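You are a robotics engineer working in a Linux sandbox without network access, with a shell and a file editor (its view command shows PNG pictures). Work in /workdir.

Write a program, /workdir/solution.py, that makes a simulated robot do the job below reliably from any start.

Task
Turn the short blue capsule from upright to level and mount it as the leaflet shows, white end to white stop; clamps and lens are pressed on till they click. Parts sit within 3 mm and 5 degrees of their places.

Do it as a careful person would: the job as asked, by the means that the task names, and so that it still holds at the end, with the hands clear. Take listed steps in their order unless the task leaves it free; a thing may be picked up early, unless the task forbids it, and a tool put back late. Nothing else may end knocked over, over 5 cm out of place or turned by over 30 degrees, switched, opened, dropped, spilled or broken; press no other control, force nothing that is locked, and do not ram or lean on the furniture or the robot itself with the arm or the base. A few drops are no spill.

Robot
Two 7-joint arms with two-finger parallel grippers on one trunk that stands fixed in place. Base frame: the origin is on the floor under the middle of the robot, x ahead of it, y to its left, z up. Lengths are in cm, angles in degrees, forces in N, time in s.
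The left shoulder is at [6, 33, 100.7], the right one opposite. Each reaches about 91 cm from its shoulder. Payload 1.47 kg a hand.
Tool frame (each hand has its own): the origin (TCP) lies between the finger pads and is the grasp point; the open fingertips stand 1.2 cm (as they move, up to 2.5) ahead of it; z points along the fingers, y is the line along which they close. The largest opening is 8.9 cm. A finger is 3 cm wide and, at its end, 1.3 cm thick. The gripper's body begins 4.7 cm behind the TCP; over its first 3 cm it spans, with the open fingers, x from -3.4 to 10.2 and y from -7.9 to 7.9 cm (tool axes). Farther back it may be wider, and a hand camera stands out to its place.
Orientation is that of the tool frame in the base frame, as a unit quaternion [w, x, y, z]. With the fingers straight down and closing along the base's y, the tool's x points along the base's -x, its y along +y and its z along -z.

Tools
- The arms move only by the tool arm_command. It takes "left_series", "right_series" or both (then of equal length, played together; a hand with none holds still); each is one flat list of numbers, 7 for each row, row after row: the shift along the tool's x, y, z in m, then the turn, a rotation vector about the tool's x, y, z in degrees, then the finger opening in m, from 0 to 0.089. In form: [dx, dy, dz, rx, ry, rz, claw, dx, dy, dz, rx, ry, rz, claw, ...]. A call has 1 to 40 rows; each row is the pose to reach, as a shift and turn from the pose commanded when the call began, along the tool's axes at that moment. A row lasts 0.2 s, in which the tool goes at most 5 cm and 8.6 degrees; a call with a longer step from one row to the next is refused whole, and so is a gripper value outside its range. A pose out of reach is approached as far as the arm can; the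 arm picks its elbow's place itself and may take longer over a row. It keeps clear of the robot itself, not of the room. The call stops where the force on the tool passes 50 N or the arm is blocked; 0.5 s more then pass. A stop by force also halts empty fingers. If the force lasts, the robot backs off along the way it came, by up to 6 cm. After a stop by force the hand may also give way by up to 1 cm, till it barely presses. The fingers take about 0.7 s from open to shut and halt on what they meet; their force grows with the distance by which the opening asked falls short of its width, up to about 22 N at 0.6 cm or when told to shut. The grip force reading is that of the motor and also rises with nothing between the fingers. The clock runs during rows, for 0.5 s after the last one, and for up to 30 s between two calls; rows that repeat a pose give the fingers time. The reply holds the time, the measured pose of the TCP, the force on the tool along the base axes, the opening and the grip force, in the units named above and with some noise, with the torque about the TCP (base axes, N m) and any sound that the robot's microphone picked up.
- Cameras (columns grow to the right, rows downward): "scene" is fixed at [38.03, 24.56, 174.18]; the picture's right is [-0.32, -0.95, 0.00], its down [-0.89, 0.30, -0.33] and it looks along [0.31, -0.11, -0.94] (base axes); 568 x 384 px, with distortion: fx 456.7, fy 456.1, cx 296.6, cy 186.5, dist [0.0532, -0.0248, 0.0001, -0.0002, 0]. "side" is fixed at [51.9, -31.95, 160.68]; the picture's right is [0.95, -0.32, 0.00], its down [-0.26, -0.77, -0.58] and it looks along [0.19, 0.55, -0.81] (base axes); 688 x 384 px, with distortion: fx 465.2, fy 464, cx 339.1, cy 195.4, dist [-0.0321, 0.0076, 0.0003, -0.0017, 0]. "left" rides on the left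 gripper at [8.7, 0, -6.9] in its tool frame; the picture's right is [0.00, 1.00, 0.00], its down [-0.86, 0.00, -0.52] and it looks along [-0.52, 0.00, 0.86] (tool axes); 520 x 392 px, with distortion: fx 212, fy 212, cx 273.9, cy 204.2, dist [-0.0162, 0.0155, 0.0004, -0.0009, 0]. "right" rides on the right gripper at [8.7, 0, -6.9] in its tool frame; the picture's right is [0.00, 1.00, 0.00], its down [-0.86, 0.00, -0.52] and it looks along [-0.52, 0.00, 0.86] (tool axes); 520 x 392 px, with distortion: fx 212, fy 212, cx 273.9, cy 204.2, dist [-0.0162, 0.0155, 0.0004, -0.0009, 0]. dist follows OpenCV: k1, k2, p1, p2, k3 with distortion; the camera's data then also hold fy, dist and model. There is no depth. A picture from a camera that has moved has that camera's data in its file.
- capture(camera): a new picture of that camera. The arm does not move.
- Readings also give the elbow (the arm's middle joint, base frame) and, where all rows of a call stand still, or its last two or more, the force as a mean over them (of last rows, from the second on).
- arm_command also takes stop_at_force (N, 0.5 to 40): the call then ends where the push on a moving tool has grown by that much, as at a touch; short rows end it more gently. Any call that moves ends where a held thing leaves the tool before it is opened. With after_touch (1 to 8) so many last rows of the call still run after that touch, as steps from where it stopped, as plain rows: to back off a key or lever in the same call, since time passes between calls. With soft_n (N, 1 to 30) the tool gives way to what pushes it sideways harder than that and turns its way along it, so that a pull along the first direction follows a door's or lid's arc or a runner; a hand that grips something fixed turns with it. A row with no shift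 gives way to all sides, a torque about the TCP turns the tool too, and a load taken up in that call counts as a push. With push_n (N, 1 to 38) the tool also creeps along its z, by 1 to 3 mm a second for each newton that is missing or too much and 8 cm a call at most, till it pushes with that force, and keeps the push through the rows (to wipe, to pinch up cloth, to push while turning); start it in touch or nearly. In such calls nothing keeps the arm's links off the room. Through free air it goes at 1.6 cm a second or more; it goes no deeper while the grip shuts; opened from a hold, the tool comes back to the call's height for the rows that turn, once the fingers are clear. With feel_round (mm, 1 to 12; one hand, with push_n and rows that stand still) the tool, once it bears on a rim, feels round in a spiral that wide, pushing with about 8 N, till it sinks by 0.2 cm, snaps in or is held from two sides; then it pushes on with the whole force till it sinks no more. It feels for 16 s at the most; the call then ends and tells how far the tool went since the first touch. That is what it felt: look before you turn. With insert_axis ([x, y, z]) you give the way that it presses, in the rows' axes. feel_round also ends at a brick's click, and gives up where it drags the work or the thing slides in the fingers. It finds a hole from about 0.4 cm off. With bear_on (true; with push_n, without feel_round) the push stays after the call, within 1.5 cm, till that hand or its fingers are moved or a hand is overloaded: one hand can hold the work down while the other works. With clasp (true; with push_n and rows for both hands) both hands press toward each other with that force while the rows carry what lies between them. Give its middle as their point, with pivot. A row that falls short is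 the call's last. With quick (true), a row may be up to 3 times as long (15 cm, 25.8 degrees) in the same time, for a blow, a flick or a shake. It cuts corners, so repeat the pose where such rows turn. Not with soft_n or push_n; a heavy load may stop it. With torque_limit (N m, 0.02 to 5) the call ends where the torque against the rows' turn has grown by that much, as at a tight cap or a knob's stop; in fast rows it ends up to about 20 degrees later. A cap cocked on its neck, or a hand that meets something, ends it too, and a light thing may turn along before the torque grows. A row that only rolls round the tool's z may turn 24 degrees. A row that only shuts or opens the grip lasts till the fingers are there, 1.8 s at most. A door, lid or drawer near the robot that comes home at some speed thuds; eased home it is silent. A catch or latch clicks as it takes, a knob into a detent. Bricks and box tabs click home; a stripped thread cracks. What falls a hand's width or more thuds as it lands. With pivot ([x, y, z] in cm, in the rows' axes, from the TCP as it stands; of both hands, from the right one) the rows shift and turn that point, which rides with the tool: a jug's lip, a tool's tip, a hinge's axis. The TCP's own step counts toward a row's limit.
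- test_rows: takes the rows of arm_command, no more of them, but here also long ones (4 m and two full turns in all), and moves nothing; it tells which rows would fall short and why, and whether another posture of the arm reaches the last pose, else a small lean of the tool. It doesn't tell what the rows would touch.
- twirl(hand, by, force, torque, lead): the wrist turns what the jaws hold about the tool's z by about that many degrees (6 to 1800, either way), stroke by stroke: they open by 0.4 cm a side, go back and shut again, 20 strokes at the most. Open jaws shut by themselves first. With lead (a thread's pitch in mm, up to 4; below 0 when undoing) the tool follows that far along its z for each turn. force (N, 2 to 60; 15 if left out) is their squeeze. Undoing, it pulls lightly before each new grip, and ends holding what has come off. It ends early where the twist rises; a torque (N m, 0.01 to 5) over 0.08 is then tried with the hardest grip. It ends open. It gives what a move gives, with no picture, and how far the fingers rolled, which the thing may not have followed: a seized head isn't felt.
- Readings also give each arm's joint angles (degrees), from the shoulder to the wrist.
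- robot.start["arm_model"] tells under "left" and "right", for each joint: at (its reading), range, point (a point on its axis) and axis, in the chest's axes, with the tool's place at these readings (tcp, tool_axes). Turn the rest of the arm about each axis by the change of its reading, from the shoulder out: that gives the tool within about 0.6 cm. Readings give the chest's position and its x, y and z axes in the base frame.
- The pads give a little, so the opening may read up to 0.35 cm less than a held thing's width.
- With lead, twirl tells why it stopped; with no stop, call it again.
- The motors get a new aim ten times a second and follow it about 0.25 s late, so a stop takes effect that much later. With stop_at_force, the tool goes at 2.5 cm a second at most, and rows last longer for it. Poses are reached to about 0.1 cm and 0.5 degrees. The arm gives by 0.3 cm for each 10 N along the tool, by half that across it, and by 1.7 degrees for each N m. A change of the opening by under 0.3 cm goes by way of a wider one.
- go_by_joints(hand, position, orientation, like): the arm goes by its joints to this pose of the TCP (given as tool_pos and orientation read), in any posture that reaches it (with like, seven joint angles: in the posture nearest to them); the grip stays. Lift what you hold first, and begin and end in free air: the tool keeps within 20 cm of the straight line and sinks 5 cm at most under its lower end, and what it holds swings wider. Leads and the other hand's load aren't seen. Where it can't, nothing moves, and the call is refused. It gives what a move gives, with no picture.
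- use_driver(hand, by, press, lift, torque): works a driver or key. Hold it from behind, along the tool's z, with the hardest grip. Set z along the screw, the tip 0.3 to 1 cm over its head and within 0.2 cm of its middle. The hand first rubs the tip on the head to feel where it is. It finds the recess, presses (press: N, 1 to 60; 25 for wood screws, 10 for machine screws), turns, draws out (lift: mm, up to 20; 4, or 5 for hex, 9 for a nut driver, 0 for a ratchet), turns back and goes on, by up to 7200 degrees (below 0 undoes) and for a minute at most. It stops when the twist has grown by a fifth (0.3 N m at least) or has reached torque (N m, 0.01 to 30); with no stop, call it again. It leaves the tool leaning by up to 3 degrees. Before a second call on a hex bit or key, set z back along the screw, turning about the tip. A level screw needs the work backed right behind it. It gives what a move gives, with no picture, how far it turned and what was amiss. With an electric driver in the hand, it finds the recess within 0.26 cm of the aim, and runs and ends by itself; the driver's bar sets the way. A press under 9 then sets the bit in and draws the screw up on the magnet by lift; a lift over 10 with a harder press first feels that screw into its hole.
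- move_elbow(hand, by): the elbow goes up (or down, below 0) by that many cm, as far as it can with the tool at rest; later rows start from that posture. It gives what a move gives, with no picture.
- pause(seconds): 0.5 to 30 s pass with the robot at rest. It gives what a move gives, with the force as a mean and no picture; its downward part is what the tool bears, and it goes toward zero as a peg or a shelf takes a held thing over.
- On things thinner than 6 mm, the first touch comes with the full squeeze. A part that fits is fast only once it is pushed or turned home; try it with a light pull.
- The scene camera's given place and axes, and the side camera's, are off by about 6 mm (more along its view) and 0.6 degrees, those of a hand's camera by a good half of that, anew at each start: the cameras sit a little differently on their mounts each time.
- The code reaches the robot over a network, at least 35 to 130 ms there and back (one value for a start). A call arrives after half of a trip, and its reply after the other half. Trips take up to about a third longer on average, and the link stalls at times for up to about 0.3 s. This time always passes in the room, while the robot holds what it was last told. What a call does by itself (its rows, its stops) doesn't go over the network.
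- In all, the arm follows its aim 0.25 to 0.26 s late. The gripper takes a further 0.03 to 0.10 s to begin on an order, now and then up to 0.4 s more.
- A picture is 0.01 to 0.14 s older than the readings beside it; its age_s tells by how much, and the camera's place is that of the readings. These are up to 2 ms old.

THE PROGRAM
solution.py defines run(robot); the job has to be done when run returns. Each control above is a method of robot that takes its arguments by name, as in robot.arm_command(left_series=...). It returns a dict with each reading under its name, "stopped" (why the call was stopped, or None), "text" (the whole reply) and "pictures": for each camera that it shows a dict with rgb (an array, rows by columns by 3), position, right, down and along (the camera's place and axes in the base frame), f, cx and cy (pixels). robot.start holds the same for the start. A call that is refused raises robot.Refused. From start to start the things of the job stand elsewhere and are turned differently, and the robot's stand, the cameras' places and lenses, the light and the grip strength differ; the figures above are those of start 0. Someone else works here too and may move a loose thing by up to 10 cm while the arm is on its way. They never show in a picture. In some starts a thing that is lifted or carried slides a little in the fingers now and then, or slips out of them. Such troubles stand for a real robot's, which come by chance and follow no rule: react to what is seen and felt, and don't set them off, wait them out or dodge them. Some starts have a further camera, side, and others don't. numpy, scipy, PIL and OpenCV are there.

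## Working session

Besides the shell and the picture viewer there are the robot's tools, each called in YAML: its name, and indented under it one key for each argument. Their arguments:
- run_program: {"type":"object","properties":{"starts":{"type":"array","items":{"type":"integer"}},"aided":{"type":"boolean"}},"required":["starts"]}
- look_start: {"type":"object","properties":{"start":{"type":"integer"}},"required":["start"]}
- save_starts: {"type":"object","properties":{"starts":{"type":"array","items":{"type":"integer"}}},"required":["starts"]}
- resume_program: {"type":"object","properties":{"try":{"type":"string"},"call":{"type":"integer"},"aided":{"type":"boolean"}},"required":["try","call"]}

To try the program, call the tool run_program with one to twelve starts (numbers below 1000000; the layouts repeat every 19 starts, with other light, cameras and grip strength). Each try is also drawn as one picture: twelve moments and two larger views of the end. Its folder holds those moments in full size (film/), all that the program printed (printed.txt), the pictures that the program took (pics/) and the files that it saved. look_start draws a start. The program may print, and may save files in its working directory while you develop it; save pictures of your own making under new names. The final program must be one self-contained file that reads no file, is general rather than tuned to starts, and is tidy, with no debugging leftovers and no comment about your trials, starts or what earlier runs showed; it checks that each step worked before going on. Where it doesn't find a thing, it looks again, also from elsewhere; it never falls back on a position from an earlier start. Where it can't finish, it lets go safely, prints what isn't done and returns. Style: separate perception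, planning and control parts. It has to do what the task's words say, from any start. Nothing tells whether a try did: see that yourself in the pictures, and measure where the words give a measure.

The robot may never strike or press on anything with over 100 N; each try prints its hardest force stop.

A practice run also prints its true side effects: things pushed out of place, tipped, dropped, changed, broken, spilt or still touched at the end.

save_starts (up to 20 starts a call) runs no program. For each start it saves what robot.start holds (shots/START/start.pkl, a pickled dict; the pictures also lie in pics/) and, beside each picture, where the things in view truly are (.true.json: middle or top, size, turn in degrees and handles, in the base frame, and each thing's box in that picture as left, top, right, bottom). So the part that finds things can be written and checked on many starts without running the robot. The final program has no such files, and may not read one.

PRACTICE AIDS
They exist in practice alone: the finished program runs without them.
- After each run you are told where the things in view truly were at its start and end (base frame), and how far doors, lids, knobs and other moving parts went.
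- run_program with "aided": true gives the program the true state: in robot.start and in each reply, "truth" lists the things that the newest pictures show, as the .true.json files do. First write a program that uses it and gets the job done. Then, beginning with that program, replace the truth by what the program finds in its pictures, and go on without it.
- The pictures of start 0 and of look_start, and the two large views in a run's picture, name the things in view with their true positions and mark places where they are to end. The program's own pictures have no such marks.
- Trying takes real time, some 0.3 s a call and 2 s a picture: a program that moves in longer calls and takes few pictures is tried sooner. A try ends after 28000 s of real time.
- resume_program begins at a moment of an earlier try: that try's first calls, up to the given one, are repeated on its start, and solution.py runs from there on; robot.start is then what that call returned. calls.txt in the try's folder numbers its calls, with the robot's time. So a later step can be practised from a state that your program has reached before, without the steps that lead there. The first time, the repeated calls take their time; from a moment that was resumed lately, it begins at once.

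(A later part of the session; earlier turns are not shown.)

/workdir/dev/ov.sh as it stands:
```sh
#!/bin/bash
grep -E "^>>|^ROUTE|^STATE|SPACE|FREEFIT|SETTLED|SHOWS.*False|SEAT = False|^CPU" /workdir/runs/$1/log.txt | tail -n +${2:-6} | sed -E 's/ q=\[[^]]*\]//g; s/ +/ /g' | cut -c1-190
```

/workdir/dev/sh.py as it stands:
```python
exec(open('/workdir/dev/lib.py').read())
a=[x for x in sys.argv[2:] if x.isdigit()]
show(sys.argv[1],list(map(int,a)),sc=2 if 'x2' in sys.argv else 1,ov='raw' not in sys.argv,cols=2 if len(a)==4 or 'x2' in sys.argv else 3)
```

```bash
cd /workdir/dev; ./ov.sh 031_start5 | cut -c1-150 | grep -v "FREEFIT" | head -60
```

```text
STATE leaflet [91. 1.7 87.3] 0 -99.0
ROUTE capsule right g31 c=0.5 at [ 70.68 -23.21 82.48] up[1. 0. 0.] -> right g31 c=0.1 at [61.19 -2.3 78.08] up[0. 0. 1.] SEAT 2.4s
>> INJECT capsule [61.08 -2.37 86.62] low 10.4 over
STATE capsule [61. -2.2 78.5] 0 -99.0
>> Trouble: the capsule slipped out of the fingers.
 SPACE capsule 1.03 [60.92 -2.18 78.15] ERR [-0. -0.08 0.05 0.43 1.71 0.65] tilt0 14.4s
 SETTLED capsule [60.97 -2.34 77.8 ] [ 0.02 -0.03 1. ] ERR [ 0.15 -0. -0.3 -1.74 -0.89 -0.43] tilt0
ROUTE capsule left g15 c=0.0 at [60.97 -2.34 77.8 ] up[ 0. -0. 1.] -> left g15 c=0.0 at [60.84 -2.15 78.08] up[0. 0. 1.] SEAT 4.5s
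ROUTE clamp left g0 c=0.0 at [65.27 16.2 74. ] up[0. 0. 1.] -> left g0 c=0.2 at [61.62 2.36 74.85] up[0. 0. 1.] SEAT 4.6s
STATE clamp [74.5 13.2 74.8] 90 121.0
>> Trouble: the clamp is no longer where it was.
 SPACE clamp 0.91 [72.59 16.32 74.92] ERRC [0.02 0.16 0.01] tilt 92 vs 90 yaw 146 vs 122.0 z74.8 7.1s
 SETTLED clamp [72.53 16.09 74.8 ] [1. 0. 0.] ERRC [-0.03 -0.07 0. ] tilt 90 vs 90 yaw 119 vs 122.0 z74.8
ROUTE clamp left g27 c=2.0 at [72.53 16.09 74.8 ] up[1. 0. 0.] -> left g27 c=0.6 at [61.85 21. 74.8 ] up[1. 0. 0.] DOWN 4.9s
>> Trouble: the left arm does not reach its aim.
>> Trouble: the left arm does not reach its aim.
>> INJECT clamp [62.04 21.09 85.3 ] low 10.5 
STATE clamp [62.6 20.2 74.8] 90 160.0
>> Trouble: the clamp slipped out of the fingers.
 SPACE clamp 0.85 [66.15 20.66 74.88] ERRC [ 0.04 -0.01 0.16] tilt 89 vs 90 yaw 134 vs 160.0 z74.8 5.2s
 SETTLED clamp [66.12 20.69 74.8 ] [1. 0. 0.] ERRC [ 0.02 -0.05 0. ] tilt 90 vs 90 yaw 9 vs 160.0 z74.8
ROUTE clamp left g14 c=0.7 at [66.12 20.69 74.8 ] up[1. 0. 0.] -> left g14 c=0.6 at [58.31 21. 74. ] up[0. 0. 1.] DOWN 2.8s
STATE clamp [58.1 20.9 77.5] 0 30.0
ROUTE clamp left g1 c=0.0 at [58.31 21. 74. ] up[0. 0. 1.] -> left g1 c=0.1 at [61.64 2.22 74.85] up[0. 0. 1.] SEAT 4.9s
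STATE clamp [61.8 2.3 78.4] 0 -99.0
ROUTE clamp left g1 c=0.0 at [74.49 27.52 74. ] up[0. 0. 1.] -> left g1 c=0.1 at [60.24 -6.85 74.85] up[0. 0. 1.] SEAT 1.4s
>> INJECT clamp [60.25 -6.88 84.44] low 10.4 over
STATE clamp [60.6 -5.2 79. ] 30 -99.0
>> Trouble: the clamp slipped out of the fingers.
 SPACE clamp 0.83 [60. -6.56 75.76] ERRC [-0.29 0.14 -0.04] tilt 26 vs 30 yaw -99 vs -99.0 z79.0 9.2s
 SETTLED clamp [60.25 -6.8 75.84] [0.47 0.01 0.88] ERRC [-0.1 0.04 -0.04] tilt 28 vs 30 yaw -99 vs -99.0 z79.0
ROUTE clamp right g2 c=0.5 at [60.25 -6.8 75.84] up[-0.5 -0. 0.9] -> right g2 c=0.1 at [60.13 -6.69 74.85] up[0. 0. 1.] SEAT 3.2s
>> INJECT clamp [60.12 -6.67 79.06] low 5.0 over
STATE clamp [60.2 -6.8 78.4] 0 -100.0
>> Trouble: the clamp slipped out of the fingers.
 SPACE clamp 0.77 [59.95 -3.84 75.74] ERR [-2.87 -0.76 0.89 -5.81 27.27 10.24] tilt0 8.8s
 SETTLED clamp [60.17 -6.79 74.8 ] [0. 0. 1.] ERR [-0.01 -0.03 -0.05 0. -0. -1.26] tilt0
ROUTE clamp right g0 c=0.3 at [60.17 -6.79 74.8 ] up[-0. -0. 1.] -> right g0 c=0.2 at [60.14 -6.9 74.85] up[0. 0. 1.] SEAT 4.0s
ROUTE lens right g1 c=0.4 at [73.68 -7.11 74. ] up[0. 0. 1.] -> right g1 c=0.2 at [61.1 -2.29 80.42] up[0. 0. 1.] SEAT 11.7s
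>> INJECT lens [61.02 -2.11 84.31] low 10.3 over
STATE lens [61.1 -2.2 81.5] 0 41.0
>> Trouble: the lens slipped out of the fingers.
 SPACE lens 0.84 [60.09 -1.93 81.39] ERR [ 0.3 -0.8 0.99 -85.85 53.06 66.38] tilt0 7.6s
 SETTLED lens [61.04 -2.26 80.18] [ 0.01 -0. 1. ] ERR [ 0.13 0.07 -0.22 -0. -0.79 0. ] tilt0
ROUTE lens right g2 c=0.6 at [61.04 -2.26 80.18] up[-0. 0. 1.] -> right g2 c=0.2 at [61.05 -2.27 80.42] up[0. 0. 1.] SEAT 14.6s
>> INJECT lens [60.78 -2.17 84.5 ] low 10.5 over
>> Trouble: the lens slipped out of the fingers.
 SPACE lens 0.87 [59.87 -2.3 81.52] ERR [ 0.45 -1.03 1.12 -96.19 44.84 66.49] tilt0 7.2s
 SETTLED lens [61.04 -2.37 80.24] [ 0.02 -0. 1. ] ERR [ 0.05 0.06 -0.16 -0. -1.05 0. ] tilt0
ROUTE lens left g1 c=0.5 at [61.04 -2.37 80.24] up[0. 0. 1.] -> left g1 c=0.2 at [61.16 -2.22 80.42] up[0. 0. 1.] SEAT 18.9s
>> Trouble: the bracket is no longer where it was.
>> Trouble: the left arm was stopped: stopped in row 7 (left hand): the force on the tool passed its limit at 52 N (the readings are from after the st
STATE bracket [57.9 -0.1 76.4] 2 170.0
STATE capsule [57.9 -0.1 78.3] 2 170.0
STATE clamp [53.3 0.7 78.1] 2 169.0
STATE clamp [62.3 -0.9 78.4] 2 170.0
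>> Trouble: the left arm was stopped: stopped in row 6 (left hand): the force on the tool passed its limit at 50 N (the readings are from after the st
STATE lens [50.8 14.3 72.3] 113 -46.0
STATE lens [44.4 12.7 1.1] 90 -156.0
STATE lens [50.4 15.4 1.1] 90 -156.0
```

```bash
cd /workdir/dev; n=$(grep -n "SETTLED lens" ../runs/031_start0/log.txt | head -1 | cut -d: -f1); tail -n +$n ../runs/031_start0/log.txt | cut -c1-160 | head -48;  echo; grep -A28 "ROUTE clamp left g27" ../runs/031_start5/log.txt | grep -v "look\|refine" | cut -c1-200 | tail -14; grep -B4 -A4 "does not reach" ../runs/031_start5/log.txt | cut -c1-200
```

```text
    SETTLED lens [71.02  9.37 80.28] [0.03 0.   1.  ] ERR [-0.03 -0.02 -0.12  0.   -1.44  0.  ] tilt0
ROUTE lens left g2 c=0.4 q=[ 16  48   2  62   7  67 109] at [71.02  9.37 80.28] up[-0. -0.  1.] -> left g2 c=0.2 q=[ 17  45   1  68   9  62 121] at [71.04  9.37
== take
   #346 t=698.9 l goj  at [70.95 10.38 89.23] e[-0.01 -0.02 -0.06] F[-0.3  0.4  0.4] w4.6 q[ 15  47   3  62   6  68 108]  
   #347 t=699.6 l rows1  at [70.92 10.35 89.25] e[-0.04 -0.05 -0.04] F[-0.16 -0.24  0.05] w4.6   
   #348 t=700.8 l rows3  at [70.92 10.35 89.25] e[-0.04 -0.05 -0.04] F[ 0.32  0.09 -0.02] w4.6   
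  look 85 left 0.0s 
    refine lens [71.    9.41 80.28] d [ 0.04  0.02 -0.   -0.  ] 0.86 ERR [ 0.01  0.   -0.12  0.   -1.44  0.  ] tilt0
   #350 t=703.4 l rows8 {'stop_at_force': 6} at [70.89  9.78 86.37] e[-0.07 -0.21  0.05] F[-0.4 -1.5 -0.3] w4.6   
  look 86 left 0.0s 
    refine lens [70.89  9.24 80.28] d [-0.16  0.12  0.   -0.  ] 0.93 ERR [-0.15  0.12 -0.12  0.   -1.44  0.  ] tilt0
   #352 t=706.0 l rows9 {'stop_at_force': 6} at [70.85  9.38 83.45] e[-0.03  0.    0.09] F[ 0.1 -0.2  0. ] w4.6   
   #353 t=707.1 l rows1  at [70.87  9.37 83.49] e[-0.01 -0.01  0.13] F[-0.08  0.   -0.06] w2.23   
== mount
   #354 t=709.1 l rows7  at [71.    9.37 87.77] e[ 0.12 -0.01  0.07] F[-0.7 -0.3 -6.9] w2.23   
  look 87 left 0.0s 
    grip lens d [0. 0. 0. 0. 0. 0.] 0.83 ERR [ 0.18  0.1  -0.2  -0.03  1.43  0.  ] tilt2 0.1s
>> INJECT lens [71.01  9.23 84.6 ] low 10.6 over
STATE bracket [72.4  9.3 76.6] 0 128.0
STATE capsule [72.3  9.4 78.5] 0 128.0
STATE clamp [75.2  5.7 78.4] 0 128.0
STATE clamp [69.5 13.  78.4] 0 -52.0
STATE lens [72.3  9.4 81.5] 0 -81.0
   #358 t=716.1 l rows6  at [70.83  9.52 87.88] e[-0.14 -0.06 -0.1 ] F[-0.7 -0.2  0. ] w0.01   
   #359 t=717.2 l rows1  at [70.83  9.51 87.87] e[-0.14 -0.07 -0.11] F[ 0.16  0.   -0.07] w4.59   
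   #360 t=718.0 l rows1  at [70.83  9.51 87.88] e[-0.14 -0.07 -0.1 ] F[-0.09 -0.29 -0.03] w4.59   
>> Trouble: the lens slipped out of the fingers.
== track_down
== overview
   #361 t=720.1 l goj  at [ 61.11  44.83 101.07] e[-0.05  0.07 -0.04] F[0.  0.5 0.5] w4.59 q[-12  15  -2  92   5  71  60]  
   #362 t=722.0 l goj  at [ 34.29  61.34 107.34] e[-0.08 -0.01  0.01] F[ 0.5  0.6 -0.1] w4.59 q[-44 -15  -1 115   0  80   0]  
  look 88 scene 0.0s 
  look 89 side 0.0s 
    search lens 0.00 None  0.1s
    search lens 0.00 None  0.1s
== examine
   #365 t=725.6 l goj  at [ 60.48  43.56 102.72] e[0.02 0.11 0.04] F[-0.3  0.3 -0.9] w4.59 q[-6 14 -2 91 -8 74 59]  
   #366 t=728.2 l goj  at [67.52  4.15 91.91] e[0.02 0.13 0.09] F[ 0.2  0.1 -0.4] w4.59 q[ 32  42  -2  66 -17  68 118]  
   #367 t=730.1 l rows3  at [67.39  4.14 91.88] e[-0.11  0.12  0.06] F[-0.24  0.02 -0.1 ] w4.59   
  look 90 left 0.0s 
   #369 t=733.5 l goj  at [67.43  4.85 92.1 ] e[ 0.01 -0.07  0.09] F[-0.2 -0.1  0.7] w4.59 q[ 32  40  -1  71 -23  66  13]  
   #370 t=736.3 l goj  at [67.31  5.63 92.14] e[-0.02 -0.02 -0.13] F[ 0.3  0.3 -0.1] w4.59 q[ 31  38   0  75 -28  64 -92]  
   #371 t=737.4 l rows3  at [67.31  5.6  92.15] e[-0.02 -0.05 -0.12] F[ 0.05  0.07 -0.05] w4.59   
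  look 91 left 0.0s 
   #373 t=740.5 l goj  at [67.78 10.65 90.4 ] e[-0.03  0.11  0.08] F[-0.4  0.4  0. ] w4.59 q[22 38 -2 75  2 64 -1]  
   #374 t=743.0 l goj  at [70.54 14.64 92.24] e[-0.03  0.05 -0.03] F[-0.1  0.  -0.2] w4.59 q[ 9 38 -1 75 28 64 92]  
   #375 t=744.2 l rows3  at [70.55 14.63 92.28] e[-0.02  0.04  0.01] F[-0.25  0.06  0.16] w4.59   
  look 92 left 0.0s 

    search clamp 0.95 [74.6  27.26 74.  ] ERR [-0.3  -0.11  0.05  0.    0.   -1.44] tilt0 0.3s
   #108 t=254.1 l rows12 {'stop_at_force': 6} at [73.96 14.07 82.09] e[-0.06  0.16 -0.12] F[ 0.   0.  -0.5] w8.88   
   #110 t=256.9 l rows9 {'stop_at_force': 6} at [74.01 14.02 79.12] e[ 0.01 -0.02 -0.09] F[ 0.   0.3 -0.8] w8.88   
   #112 t=259.6 l rows9 {'stop_at_force': 6} at [74.01 14.02 76.1 ] e[-0.03  0.05 -0.11] F[-0.6  0.1  0.5] w8.88   
   #113 t=261.2 l rows1  at [74.01 14.02 76.11] e[-0.03  0.05 -0.1 ] F[-0.08 -0.1  -0.18] w7.81   
== set_down
   #114 t=264.4 l rows13  at [74.05 13.92 86.53] e[ 0.01 -0.05 -0.08] F[ 0.4  0.4 -0.8] w7.81   
    grip clamp d [  0.05  -0.02   0.63   0.19 -13.76  -0.07] 0.25 ERRC [ 0.31 -0.48  2.32] tilt 104 vs 155 yaw -58 vs 124.0 z82.1 2.0s
   #116 t=267.9 l goj  at [70.35 14.85 94.48] e[ 0.08 -0.08 -0.02] F[ 1.   0.1 -1.4] w7.81 q[ 16  44  -1  58   0  78 -41]  
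   #117 t=269.8 l goj  at [66.31 19.12 90.51] e[-0.04 -0.13  0.14] F[-0.4  0.6 -0.6] w7.81 q[   5   33   10   82   -4   66 -101]  
   #118 t=271.8 l goj  at [59.11 20.97 86.41] e[-0.09 -0.03 -0.19] F[ 0.3 -0.3 -0.6] w7.81 q[  -9   22   24  107  -11   53 -160]  
   #119 t=272.9 l rows3  at [59.15 20.96 86.44] e[-0.05 -0.04 -0.16] F[ 0.08 -0.04  0.09] w7.81   
    grip clamp d [ 0.   -0.03  0.15  0.04 -2.22  0.02] 0.16 ERRC [-1.   -0.07  2.96] tilt 92 vs 159 yaw 179 vs 0.0 z82.0 1.7s
   #121 t=276.7 l rows7  at [59.97 20.86 79.51] e[ 0.77 -0.14  1.41] F[ 7.   0.2 15.1] w7.81   
   #119 t=272.9 l rows3  at [59.15 20.96 86.44] e[-0.05 -0.04 -0.16] F[ 0.08 -0.04  0.09] w7.81   
  look 29 left 0.0s 
    grip clamp d [ 0.   -0.03  0.15  0.04 -2.22  0.02] 0.16 ERRC [-1.   -0.07  2.96] tilt 92 vs 159 yaw 179 vs 0.0 z82.0 1.7s
   #121 t=276.7 l rows7  at [59.97 20.86 79.51] e[ 0.77 -0.14  1.41] F[ 7.   0.2 15.1] w7.81   
>> Trouble: the left arm does not reach its aim.
== put_aside
   #122 t=279.3 l rows10  at [59.37 21.06 85.29] e[-0.6   0.2  -1.42] F[ 0.  -0.3 -0.5] w7.81   
>> Trouble: the left arm does not reach its aim.
== put_aside
   #123 t=280.7 l rows4  at [59.4  21.09 86.6 ] e[ 0.03  0.03 -0.01] F[0.6 0.5 0.2] w7.81   
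  look 30 left 0.0s 
    grip clamp d [-0.84 -0.03  0.88 -0.07 -7.02  0.05] 0.39 ERRC [-0.09  0.06  0.12] tilt 97 vs 141 yaw 180 vs 0.0 z84.2 1.5s
```

```bash
cd /workdir/dev; export OMP_NUM_THREADS=1; python sh.py 31_5 27 28 29 30 raw; grep -h "grip clamp" ../runs/031*/log.txt | awk '{print}' | grep -E "\] 0\.[0-4]" | cut -c1-150; grep -h "ROUTE clamp" ../runs/031*/log.txt ../runs/02[45]*/log.txt | grep -v "up\[.\?0\. *.\?0\. *1\.\] ->" | sed -E 's/ q=\[[^]]*\]//g; s/ +/ /g' | cut -c1-150
```

```text
    grip clamp d [  0.05  -0.02   0.63   0.19 -13.76  -0.07] 0.25 ERRC [ 0.31 -0.48  2.32] tilt 104 vs 155 yaw -58 vs 124.0 z82.1 2.0s
    grip clamp d [ 0.   -0.03  0.15  0.04 -2.22  0.02] 0.16 ERRC [-1.   -0.07  2.96] tilt 92 vs 159 yaw 179 vs 0.0 z82.0 1.7s
    grip clamp d [-0.84 -0.03  0.88 -0.07 -7.02  0.05] 0.39 ERRC [-0.09  0.06  0.12] tilt 97 vs 141 yaw 180 vs 0.0 z84.2 1.5s
ROUTE clamp left g27 c=0.0 at [66.78 14.94 76.75] up[ 1. -0.1 -0.3] -> left g27 c=0.0 at [61.85 -3. 74.8 ] up[1. 0. 0.] DOWN 4.9s
ROUTE clamp right g14 c=0.8 at [64.28 -4.6 74.8 ] up[ 1. -0. 0.] -> right g14 c=0.6 at [58.31 -3. 74. ] up[0. 0. 1.] DOWN 2.3s
ROUTE clamp left g21 c=2.7 at [79.1 10.43 74.8 ] up[ 1. -0. 0.] -> left g21 c=0.2 at [58.31 9. 74. ] up[0. 0. 1.] DOWN 2.1s
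ROUTE clamp left g43 c=0.8 at [64.34 18.53 74.8 ] up[1. 0. 0.] -> left g43 c=2.3 at [58.31 9. 74. ] up[0. 0. 1.] DOWN 2.7s
ROUTE clamp left g27 c=2.0 at [72.53 16.09 74.8 ] up[1. 0. 0.] -> left g27 c=0.6 at [61.85 21. 74.8 ] up[1. 0. 0.] DOWN 4.9s
ROUTE clamp left g14 c=0.7 at [66.12 20.69 74.8 ] up[1. 0. 0.] -> left g14 c=0.6 at [58.31 21. 74. ] up[0. 0. 1.] DOWN 2.8s
ROUTE clamp right g2 c=0.5 at [60.25 -6.8 75.84] up[-0.5 -0. 0.9] -> right g2 c=0.1 at [60.13 -6.69 74.85] up[0. 0. 1.] SEAT 3.2s
ROUTE clamp left g3 c=0.2 at [68. 6.86 75.74] up[0.3 0. 1. ] -> left g3 c=0.2 at [68.04 6.85 74.85] up[0. 0. 1.] SEAT 3.4s
ROUTE clamp right g1 c=0.5 at [68.96 -2.05 76.13] up[-0.8 0. 0.6] -> right g1 c=0.4 at [69.13 -2.69 74.85] up[0. 0. 1.] SEAT 3.2s
ROUTE clamp left g39 c=0.8 at [67.93 28.11 74.8 ] up[ 1. -0. 0.] -> left g39 c=2.2 at [67.31 0. 74. ] up[0. 0. 1.] DOWN 3.7s
ROUTE clamp left g39 c=0.1 at [65.73 22.26 74.8 ] up[1. 0. 0.] -> left g39 c=2.1 at [64.31 6. 74. ] up[0. 0. 1.] DOWN 3.6s
```

View /workdir/m1.png

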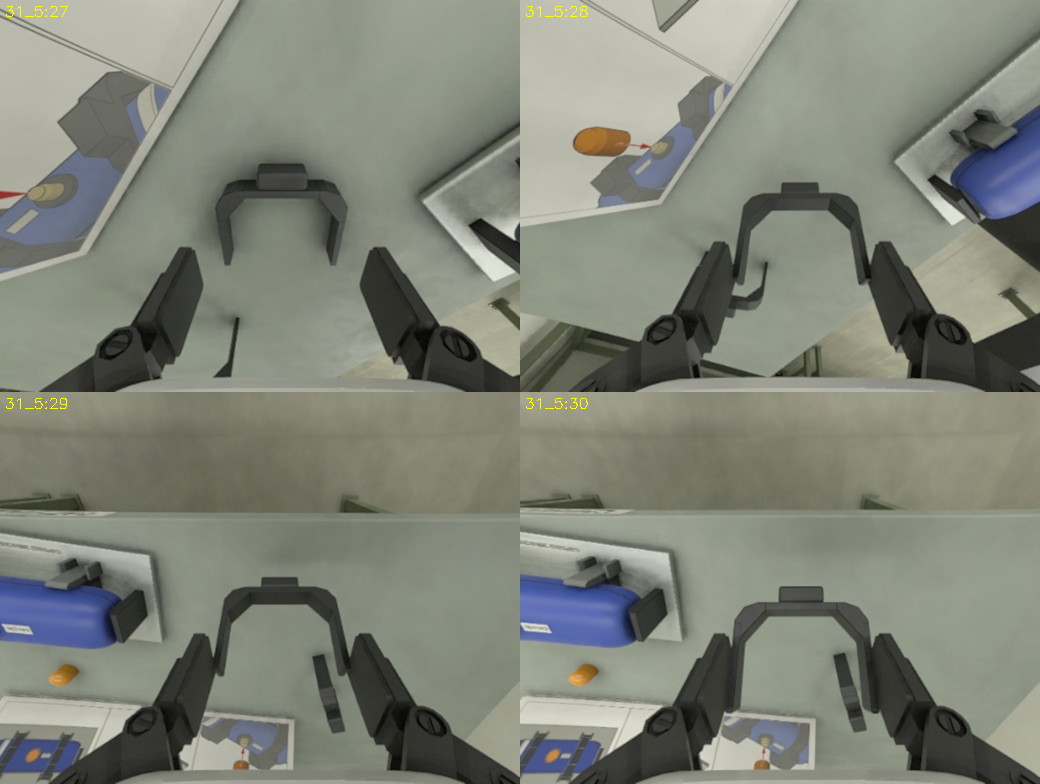

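```bash
cd /workdir/dev; ./ov.sh 031_start3 | cut -c1-150 | grep -v "FREEFIT\|SPACE"; n=$(grep -n "ROUTE clamp" ../runs/031_start3/log.txt | tail -1 | cut -d: -f1); tail -n +$n ../runs/031_start3/log.txt | sed -n '/== mount/,/ROUTE lens/p' | cut -c1-160 | head -50
```

```text
STATE leaflet [96.8 -1. 87.3] 0 -84.0
ROUTE capsule left g34 c=0.2 at [ 55.15 -27.61 82.48] up[1. 0. 0.] -> left g34 c=0.8 at [ 59.83 -33. 76.22] up[0. 0. 1.] DOWN 2.2s
>> INJECT capsule [ 59.9 -32.87 86.7 ] low 10.5 
STATE capsule [ 59.6 -33. 76.6] 0 120.0
>> Trouble: the capsule slipped out of the fingers.
 SETTLED capsule [ 59.54 -32.95 76.22] [-0. -0. 1.] ERR [ 0.07 0.03 0.02 -0. 0. 0.03] tilt0
ROUTE capsule right g9 c=0.0 at [ 59.54 -32.95 76.22] up[-0. -0. 1.] -> right g9 c=0.0 at [ 71.63 -10.02 78.08] up[0. 0. 1.] SEAT 2.1s
STATE measure [105. -42.1 77.3] 1 -65.0
STATE capsule [ 71.5 -10. 78.5] 0 32.0
ROUTE clamp left g0 c=0.0 at [67.74 33.87 74. ] up[0. 0. 1.] -> left g0 c=0.0 at [58.31 0. 74. ] up[0. 0. 1.] DOWN 4.6s
>> Trouble: the clamp is not where the grasp was planned.
ROUTE clamp left g0 c=0.0 at [67.74 31.24 74. ] up[0. 0. 1.] -> left g0 c=0.0 at [58.31 0. 74. ] up[0. 0. 1.] DOWN 4.8s
STATE clamp [58.3 0. 77.5] 1 0.0
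ROUTE clamp right g0 c=0.0 at [58.31 0. 74. ] up[0. 0. 1.] -> right g0 c=0.2 at [ 67.53 -12.46 74.85] up[0. 0. 1.] SEAT 5.1s
>> INJECT clamp [ 67.52 -12.56 79.26] low 5.3 over
STATE clamp [ 67.6 -12.5 78.4] 0 -148.0
>> Trouble: the clamp slipped out of the fingers.
 SETTLED clamp [ 67.54 -12.57 74.8 ] [0. 0. 1.] ERR [-0.09 -0.02 -0.05 0. -0. 0.12] tilt0
ROUTE clamp right g1 c=0.5 at [ 67.54 -12.57 74.8 ] up[-0. -0. 1.] -> right g1 c=0.1 at [ 67.63 -12.38 74.85] up[0. 0. 1.] SEAT 2.4s
 SEAT = False
>> INJECT clamp [ 67.51 -12.22 79.2 ] low 5.2 over
>> Trouble: the clamp slipped out of the fingers.
 SETTLED clamp [ 67.51 -12.43 74.8 ] [-0. 0. 1.] ERR [ 0.04 0.05 -0.05 0. 0. -0.2 ] tilt0
ROUTE clamp right g3 c=0.5 at [ 67.51 -12.43 74.8 ] up[ 0. -0. 1.] -> right g3 c=0.1 at [ 67.46 -12.35 74.85] up[0. 0. 1.] SEAT 2.8s
ROUTE clamp left g0 c=0.0 at [61.79 14.94 74. ] up[0. 0. 1.] -> left g0 c=0.0 at [58.31 3. 74. ] up[0. 0. 1.] DOWN 2.1s
STATE clamp [58.4 3. 77.5] 0 0.0
ROUTE clamp right g3 c=0.0 at [58.31 3. 74. ] up[0. 0. 1.] -> right g3 c=0.1 at [75.24 -7.6 74.85] up[0. 0. 1.] SEAT 2.1s
>> INJECT clamp [75.26 -7.44 79.14] low 5.1 over
STATE clamp [75.3 -7.6 78.4] 0 32.0
>> Trouble: the clamp slipped out of the fingers.
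 SETTLED clamp [75.37 -7.65 74.8 ] [-0. 0. 1.] ERR [ 0.03 -0.08 -0.05 0. 0. -0.86] tilt0
ROUTE clamp right g3 c=0.2 at [75.37 -7.65 74.8 ] up[ 0. -0. 1.] -> right g3 c=0.1 at [75.41 -7.65 74.85] up[0. 0. 1.] SEAT 3.0s
ROUTE lens right g3 c=0.2 at [71.74 4.21 74. ] up[0. 0. 1.] -> right g3 c=0.1 at [ 71.57 -10.17 80.42] up[0. 0. 1.] SEAT 10.2s
>> INJECT lens [68.26 2.05 92.34] low 18.3 
STATE lens [-49. 18.9 1.1] 90 33.0
STATE lens [-52.5 16.7 1.1] 90 -147.0
>> Trouble: the lens slipped out of the fingers.
>> Trouble: the lens is nowhere to be seen.
>> Trouble: the lens is nowhere to be seen.
>> Trouble: the lens is nowhere to be seen.
>> Not mounted: lens
CPU 217.184519862
== mount
   #335 t=666.2 r rows4  at [75.23 -7.74 79.21] e[0.05 0.06 0.08] F[-2.18  1.36  2.14] w7.8   
   #336 t=667.6 r rows5 {'stop_at_force': 4.0} at [75.23 -7.74 79.21] e[0.  0.  0.8] F[ 0.3  1.6 -0.4] w7.8  stopped in row 4 (right hand): the force on the too
   LOWER = 0.0
   #337 t=669.8 r rows8 {'push_n': 7.0} at [75.23 -7.74 79.21] e[0. 0. 0.] F[-4.92  0.16  6.44] w7.8   
   #338 t=672.0 r rows8 {'push_n': 13.0} at [75.23 -7.74 79.2 ] e[ 0.    0.   -0.01] F[-8.96 -1.38 12.48] w7.8   
   #339 t=674.0 r rows7  at [75.23 -7.74 79.2 ] e[-0.   -0.   -0.41] F[-6.32 -0.64  7.91] w7.8   
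   #340 t=675.9 r rows6  at [75.23 -7.74 79.2 ] e[ 0.   -0.   -0.23] F[-5.08  0.25  5.78] w7.8   
   #341 t=677.7 r rows6  at [75.23 -7.74 79.21] e[ 0.    0.   -0.37] F[-3.3   0.74  3.28] w7.8   
   #342 t=679.5 r rows6  at [75.24 -7.74 79.21] e[ 0.01  0.   -0.22] F[-1.81  1.67  0.76] w7.8   
   #343 t=681.5 r rows6  at [75.23 -7.88 79.53] e[ 0.   -0.14 -0.12] F[-0.87  0.03 -1.95] w7.8   ['heard: pop']
   #344 t=682.7 r rows3  at [75.33 -7.78 79.27] e[ 0.1  -0.04  0.07] F[-0.6 -0.3  4.1] w7.8   
   HOLDS = True
   PRESS = True
   SEAT = True
   #345 t=683.7 r rows1  at [75.15 -7.86 79.  ] e[-0.08 -0.12 -0.2 ] F[-0.11 -0.12  0.78] w8.92   
   #346 t=686.1 r rows9  at [73.32 -8.94 84.55] e[-0.15 -0.09 -0.28] F[ 0.7 -0.4  0.4] w8.92   
   #347 t=687.5 r rows4  at [73.48 -8.92 87.22] e[ 0.01 -0.07 -0.07] F[0.5 0.6 0.1] w8.92   
== confirm
  look 78 right 0.0s 
    refine bracket [ 71.57 -10.17  74.  ] d [ 0.01 -0.15  0.    0.38] 0.70 ERR [ 0.08 -0.02  0.    0.    0.   -0.15] tilt0
    SHOWS clamp True
ROUTE lens right g3 c=0.2 q=[31 49 -1 67 -6 45 17] at [71.74  4.21 74.  ] up[0. 0. 1.] -> right g3 c=0.1 q=[ 18  35   0  90   8  36 -19] at [ 71.57 -10.17  80.4
== mount
   #359 t=717.7 r rows13  at [71.55  3.8  87.71] e[ 0.09 -0.19 -0.05] F[ 0.1  0.1 -0.4] w2.23   
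  look 82 right 0.0s 
    grip lens d [-0.02 -0.    0.09  0.    0.02  0.  ] 0.96 ERR [-0.09  0.14 -0.14 -0.    0.02  0.  ] tilt0 0.1s
   #361 t=719.3 r goj  at [67.98  1.96 95.69] e[ 0.05 -0.03 -0.06] F[ 0.2 -0.1  1. ] w2.23 q[32 35 -2 77 -4 49 16]  
>> INJECT lens [68.26  2.05 92.34] low 18.3 
STATE lens [-49.   18.9   1.1] 90 33.0
   #364 t=726.5 r goj  at [ 71.42 -10.39  88.15] e[ 0.09 -0.06 -0.02] F[-0.4  0.   0.3] w0.0 q[ 16  35   3  89   6  37 -18]  
STATE lens [-52.5  16.7   1.1] 90 -147.0
   #365 t=727.5 r rows1  at [ 71.43 -10.41  88.15] e[ 0.1  -0.08 -0.02] F[-0.27  0.07  0.11] w4.57   
   #366 t=728.3 r rows1  at [ 71.43 -10.41  88.15] e[ 0.1  -0.08 -0.02] F[0.09 0.13 0.26] w4.57   
>> Trouble: the lens slipped out of the fingers.
== track_down
== overview
   #367 t=730.1 r goj  at [ 61.09 -45.08 100.04] e[-0.1   0.02  0.09] F[ 0.2 -0.7 -0.6] w4.57 q[-13  10   0 102   4  58 -10]  
   #368 t=731.5 r goj  at [ 34.22 -61.38 107.33] e[-0.13  0.03 -0.05] F[-0.9 -0.3  0.9] w4.57 q[-44 -15  -1 115   0  80   0]  
  look 83 scene 0.0s 
  look 84 side 0.0s 
    search lens 0.00 None  0.1s
    search lens 0.00 None  0.1s
== examine
   #371 t=735.3 r goj  at [ 59.77 -47.13 102.63] e[-0.09 -0.06 -0.14] F[-0.4 -0.2  0. ] w4.57 q[-22  14   4  90   8  75 -58]  
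   #372 t=737.3 r goj  at [ 72.25 -16.62  91.93] e[ 0.05 -0.07  0.11] F[-0.1 -0.1 -0.2] w4.57 q[   6   43    4   65   16   69 -117]  
   #373 t=738.5 r rows3  at [ 72.26 -16.57  91.84] e[ 0.06 -0.02  0.02] F[ 0.02  0.05 -0.05] w4.57   
  look 85 right 0.0s 
   #375 t=742.0 r goj  at [ 71.64 -15.95  92.1 ] e[ 0.03 -0.04  0.05] F[-0.3  0.2  0.1] w4.57 q[  6  41   4  70  21  66 -12]  
   #376 t=744.9 r goj  at [ 71.1  -15.41  92.33] e[ 0.06 -0.02  0.06] F[ 0.1 -0.6  0.3] w4.57 q[ 5 38  4 74 24 63 94]  
```

```bash
cd /workdir/dev; ./ov.sh 031_start1 | cut -c1-150 | grep -v "FREEFIT\|SPACE"; echo; ./ov.sh 031_start7 | cut -c1-150 | grep -v "FREEFIT\|SPACE" | head -12; grep -B32 "does not show beside" ../runs/031_start7/log.txt | cut -c1-150
```

```text
STATE leaflet [102.1 -11.9 87.3] 0 -78.0
ROUTE capsule right g34 c=0.7 at [ 72.14 -38.53 82.48] up[1. 0. 0.] -> right g34 c=0.3 at [ 69.42 -12.29 78.08] up[0. 0. 1.] SEAT 1.9s
STATE measure [105. -52.1 77.3] 1 -65.0
>> INJECT capsule [ 68.96 -17.72 91.9 ] low 10.9 over
STATE capsule [72.7 -6. 77.4] 7 63.0
>> Trouble: the capsule slipped out of the fingers.
 SETTLED capsule [72.59 -5.99 77.13] [-0.11 -0.01 0.99] ERRC [-0.09 0.05 0.13] tilt 6 vs 7 yaw 63 vs 63.0 z77.4
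ROUTE capsule right g9 c=1.9 at [72.59 -5.99 77.13] up[-0.1 -0. 1. ] -> right g9 c=2.7 at [ 69.27 -12.24 78.08] up[0. 0. 1.] SEAT 3.0s
STATE capsule [ 69.5 -12.4 78.5] 0 156.0
ROUTE clamp right g1 c=0.0 at [64.66 5.75 74. ] up[0. 0. 1.] -> right g1 c=0.1 at [ 73.6 -14.33 74.85] up[0. 0. 1.] SEAT 4.6s
>> INJECT clamp [64.84 5.73 84.31] low 10.3 
STATE clamp [65.3 5.4 77.5] 0 -110.0
>> Trouble: the clamp slipped out of the fingers.
 SETTLED clamp [65.36 5.52 74. ] [-0. -0. 1.] ERR [-0.13 0.01 0.05 -0. 0. -0.42] tilt0
ROUTE clamp right g2 c=0.2 at [65.36 5.52 74. ] up[0. 0. 1.] -> right g2 c=0.1 at [ 65.23 -10.41 74.85] up[0. 0. 1.] SEAT 4.9s
>> INJECT clamp [66.97 0.1 84.46] low 9.8 
STATE clamp [65. 22. 74.8] 90 74.0
STATE clamp [75.6 11.2 74.8] 90 166.0
>> Trouble: the clamp slipped out of the fingers.
 SETTLED clamp [79.1 10.43 74.8 ] [ 1. -0. 0.] ERRC [ 0.04 -0.01 0. ] tilt 90 vs 90 yaw -13 vs 166.0 z74.8
ROUTE clamp left g21 c=2.7 at [79.1 10.43 74.8 ] up[ 1. -0. 0.] -> left g21 c=0.2 at [58.31 9. 74. ] up[0. 0. 1.] DOWN 2.1s
STATE clamp [58.2 8.9 77.5] 0 0.0
ROUTE clamp right g0 c=0.0 at [58.31 9. 74. ] up[0. 0. 1.] -> right g0 c=0.2 at [ 65.23 -10.41 74.85] up[0. 0. 1.] SEAT 4.3s
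>> INJECT clamp [ 65.21 -10.29 84.47] low 10.5 over
STATE clamp [ 65.3 -10.5 78.6] 0 -24.0
>> Trouble: the clamp slipped out of the fingers.
 SETTLED clamp [64.34 18.53 74.8 ] [1. 0. 0.] ERRC [0.02 0. 0. ] tilt 90 vs 90 yaw -100 vs 74.0 z74.8
ROUTE clamp left g43 c=0.8 at [64.34 18.53 74.8 ] up[1. 0. 0.] -> left g43 c=2.3 at [58.31 9. 74. ] up[0. 0. 1.] DOWN 2.7s
ROUTE clamp left g3 c=0.0 at [58.31 9. 74. ] up[0. 0. 1.] -> left g3 c=0.1 at [ 65.23 -10.41 74.85] up[0. 0. 1.] SEAT 5.4s
>> Trouble: the left arm was stopped: stopped in row 7 (left hand): the force on the tool changed by as much as was asked; the commanded pose now lies
ROUTE clamp right g3 c=0.0 at [58.31 9. 74. ] up[0. 0. 1.] -> right g3 c=0.2 at [ 73.79 -14.14 74.85] up[0. 0. 1.] SEAT 5.9s
STATE clamp [ 73.7 -14.3 78.4] 0 -24.0
ROUTE clamp left g1 c=0.0 at [64.66 20.55 74. ] up[0. 0. 1.] -> left g1 c=0.8 at [ 65.35 -10.53 74.85] up[0. 0. 1.] SEAT 2.0s
>> Trouble: the clamp is no longer where it was.
 SETTLED clamp [ 65.39 -10.57 74.8 ] [ 0. -0. 1.] ERR [-0.03 0.07 -0.05 -0. -0. 0.67] tilt0
ROUTE clamp right g3 c=0.2 at [ 65.39 -10.57 74.8 ] up[ 0. -0. 1.] -> right g3 c=0.2 at [ 65.28 -10.51 74.85] up[0. 0. 1.] SEAT 3.2s
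 SEAT = False
ROUTE lens left g3 c=0.2 at [75.47 18.61 74. ] up[0. 0. 1.] -> left g3 c=0.7 at [ 69.48 -12.41 80.42] up[0. 0. 1.] SEAT 6.5s
>> INJECT lens [ 69.56 -12.43 84.82] low 10.8 over
STATE lens [ 69.6 -12.4 81.7] 0 31.0
>> Trouble: the lens slipped out of the fingers.
 SETTLED lens [ 69.53 -12.47 80.44] [0.03 0. 1. ] ERR [-0.08 0.05 -0.16 0. -1.46 -0. ] tilt0
ROUTE lens right g1 c=0.1 at [ 69.53 -12.47 80.44] up[ 0. -0. 1.] -> right g1 c=0.2 at [ 69.54 -12.47 80.42] up[0. 0. 1.] SEAT 19.2s
>> INJECT lens [ 69.56 -12.53 84.79] low 10.8 over
STATE lens [76.5 2.7 75.1] 90 -22.0
>> Trouble: the lens slipped out of the fingers.
 SETTLED lens [76.84 3.61 75.1 ] [ 1. -0. 0.] ERRC [-0.07 -0.11 0. ] tilt 90 vs 90 yaw 70 vs -22.0 z75.1
ROUTE lens right g18 c=0.8 at [76.84 3.61 75.1 ] up[ 1. -0. 0.] -> right g18 c=0.2 at [58.47 6. 75.1 ] up[1. 0. 0.] DOWN 11.5s
STATE lens [57.4 6.2 75.1] 90 -90.0
ROUTE lens right g15 c=0.7 at [58.47 6. 75.1 ] up[1. 0. 0.] -> right g15 c=1.4 at [57.37 6. 74.89] up[0. 0. 1.] DOWN 9.1s
STATE lens [57.5 6. 75.1] 0 47.0
ROUTE lens right g2 c=0.3 at [57.37 6. 74. ] up[0. 0. 1.] -> right g2 c=0.2 at [ 69.52 -12.42 80.42] up[0. 0. 1.] SEAT 9.0s
>> Done: capsule, both clamps and lens are mounted.
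CPU 296.960357207

STATE leaflet [91.8 7.4 87.3] 0 -82.0
ROUTE capsule right g31 c=1.9 at [ 62.46 -22.94 82.48] up[1. 0. 0.] -> right g31 c=0.1 at [68.66 2.17 78.08] up[0. 0. 1.] SEAT 2.2s
>> INJECT capsule [72.75 -9.88 98.52] low 18.6 
STATE capsule [77.4 -0.5 76.6] 0 96.0
STATE leaflet [94.8 8.7 87.3] 0 -77.0
>> Trouble: the capsule slipped out of the fingers.
 SETTLED capsule [77.28 -0.23 76.67] [-0. 0.63 -0.78] ERR [ 0.28 0.1 0.47 141. -0.17 -0.06] tilt0
ROUTE capsule left gPLUCK w5.6 gc2.1 c=2.1 at [77.28 -0.23 76.67] up[-0. 0.6 -0.8] -> None DOWN 19.1s
STATE capsule [ 59.2 -24. 82.5] 90 12.0
ROUTE capsule left g17 c=2.6 at [ 59.18 -23.86 82.48] up[1. 0. 0.] -> left g17 c=1.2 at [68.41 2.27 78.08] up[0. 0. 1.] SEAT 2.0s
>> Trouble: the bracket does not show beside the load.
STATE capsule [ 59.8 -24. 82.5] 90 90.0
   #98 t=219.2 r goj  at [ 34.45 -61.43 107.2 ] e[ 0.04 -0.05 -0.04] F[-0.3  0.1  1.2] w8.87 q[-43 -15  -2 115   0  80   0]  
   #99 t=221.0 l goj  at [ 51.14  49.3  104.86] e[-0.01 -0.06  0.04] F[0.2 0.5 0.2] w6.86 q[-14   6  13 103 -40  87  38]  
   #100 t=223.3 l goj  at [ 64.09  18.22 105.88] e[-0.2   0.11 -0.24] F[0.3 0.8 0.4] w6.86 q[ 16  25  26  92 -78  93  76]  
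   #101 t=224.8 l goj  at [ 50.28 -21.97 107.71] e[-0.03  0.07 -0.05] F[-0.2 -0.2  0. ] w6.86 q[  46   45   40   79 -115   99  114]  
   #102 t=226.5 l goj  at [ 52.79 -25.21  99.8 ] e[-0.02 -0.05  0.04] F[ 0.6 -0.1  0.3] w6.86 q[  51   59   35   66 -119   97  116]  
   #103 t=227.5 l rows1  at [ 52.8  -25.21  99.8 ] e[-0.01 -0.05  0.04] F[0.17 0.22 0.26] w8.88   
   #104 t=228.6 l rows3  at [ 52.8  -25.21  99.8 ] e[-0.01 -0.05  0.04] F[ 0.11 -0.15  0.15] w8.88   
  look 22 left 0.9s 
    refine capsule [ 59.6  -23.99  82.48] d [ 0.   -0.21 -0.38 -0.  ] 0.85 ERR [ 0.   -0.13  0.02 -8.82 -0.   -0.  ] tilt90
   #106 t=233.3 l rows14 {'stop_at_force': 6} at [ 53.26 -25.3   94.21] e[ 0.04 -0.05 -0.06] F[-0.2  0.3 -0.4] w8.88   
  look 23 left 0.8s 
    refine capsule [ 59.54 -24.01  82.48] d [ 0.   -0.01  0.07  0.  ] 0.94 ERR [ 0.   -0.13  0.09 -8.62 -0.   -0.  ] tilt90
   #108 t=237.9 l rows13 {'stop_at_force': 6} at [ 53.16 -25.1   88.87] e[-0.   0.2  0.1] F[-0.7  0.9  0.4] w8.88   
  look 24 left 0.7s 
    refine capsule [ 59.47 -23.85  82.48] d [0.   0.18 0.03 0.  ] 0.95 ERR [ 0.    0.05  0.09 -8.6  -0.   -0.  ] tilt90
   #110 t=242.4 l rows13 {'stop_at_force': 6} at [ 53.14 -25.15  83.36] e[ 0.04 -0.02  0.08] F[0.  0.2 0.6] w8.88   
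  look 25 left 0.0s 
    refine capsule [ 59.51 -23.98  82.48] d [ 0.   -0.14 -0.01 -0.  ] 0.87 ERR [ 0.   -0.09  0.11 -8.72 -0.   -0.  ] tilt90
   #112 t=245.1 l rows9 {'stop_at_force': 6} at [ 56.15 -24.63  83.32] e[0.08 0.04 0.04] F[ 0.7 -0.3 -0.6] w8.88   
  look 26 left 0.0s 
    refine capsule [ 59.56 -23.98  82.48] d [ 0.   -0.01 -0.05  0.  ] 0.82 ERR [ 0.   -0.11  0.06 -8.61 -0.   -0.  ] tilt90
   #114 t=248.0 l rows9 {'stop_at_force': 6} at [ 58.95 -24.02  83.23] e[-0.12  0.06 -0.05] F[-0.2  0.1 -0.6] w8.88   
   #115 t=249.6 l rows1  at [ 58.96 -24.02  83.23] e[-0.11  0.06 -0.05] F[0.   0.17 0.13] w5.6   
== mount
   #116 t=252.8 l rows13  at [ 58.93 -24.04  93.86] e[-0.14  0.04  0.13] F[-0.2  0.  -0.8] w5.6   
  look 27 left 0.0s 
    grip capsule d [ 0.08  0.    0.07 -0.31  0.52 -0.02] 0.68 ERR [ 10.71  -0.3    0.34 -85.7   -0.42   0.28] tilt90 0.2s
   #118 t=255.7 l goj  at [64.68 -8.3  90.2 ] e[-0.05  0.08  0.17] F[-1.7  0.1 -0.7] w5.6 q[ 40  59  24  59 -85  88  60]  
   #119 t=257.6 l goj  at [64.37  0.93 89.65] e[ 0.04 -0.03  0.08] F[-0.9  0.8 -1.9] w5.6 q[ 34  50  10  60 -41  82   1]  
   #120 t=259.7 l goj  at [64.95  3.49 95.36] e[ 0.06  0.09 -0.03] F[-0.5  0.4 -1.3] w5.6 q[ 26  41   1  60  -1  79 -58]  
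   #121 t=261.0 l goj  at [68.47  1.66 87.44] e[0.   0.06 0.05] F[ 0.6  0.2 -1.8] w5.6 q[ 26  56   1  47  -2  77 -58]  
   #122 t=262.2 l rows3  at [68.41  1.66 87.46] e[-0.06  0.06  0.07] F[ 0.12  0.09 -1.48] w5.6   
>> Trouble: the bracket does not show beside the load.
```

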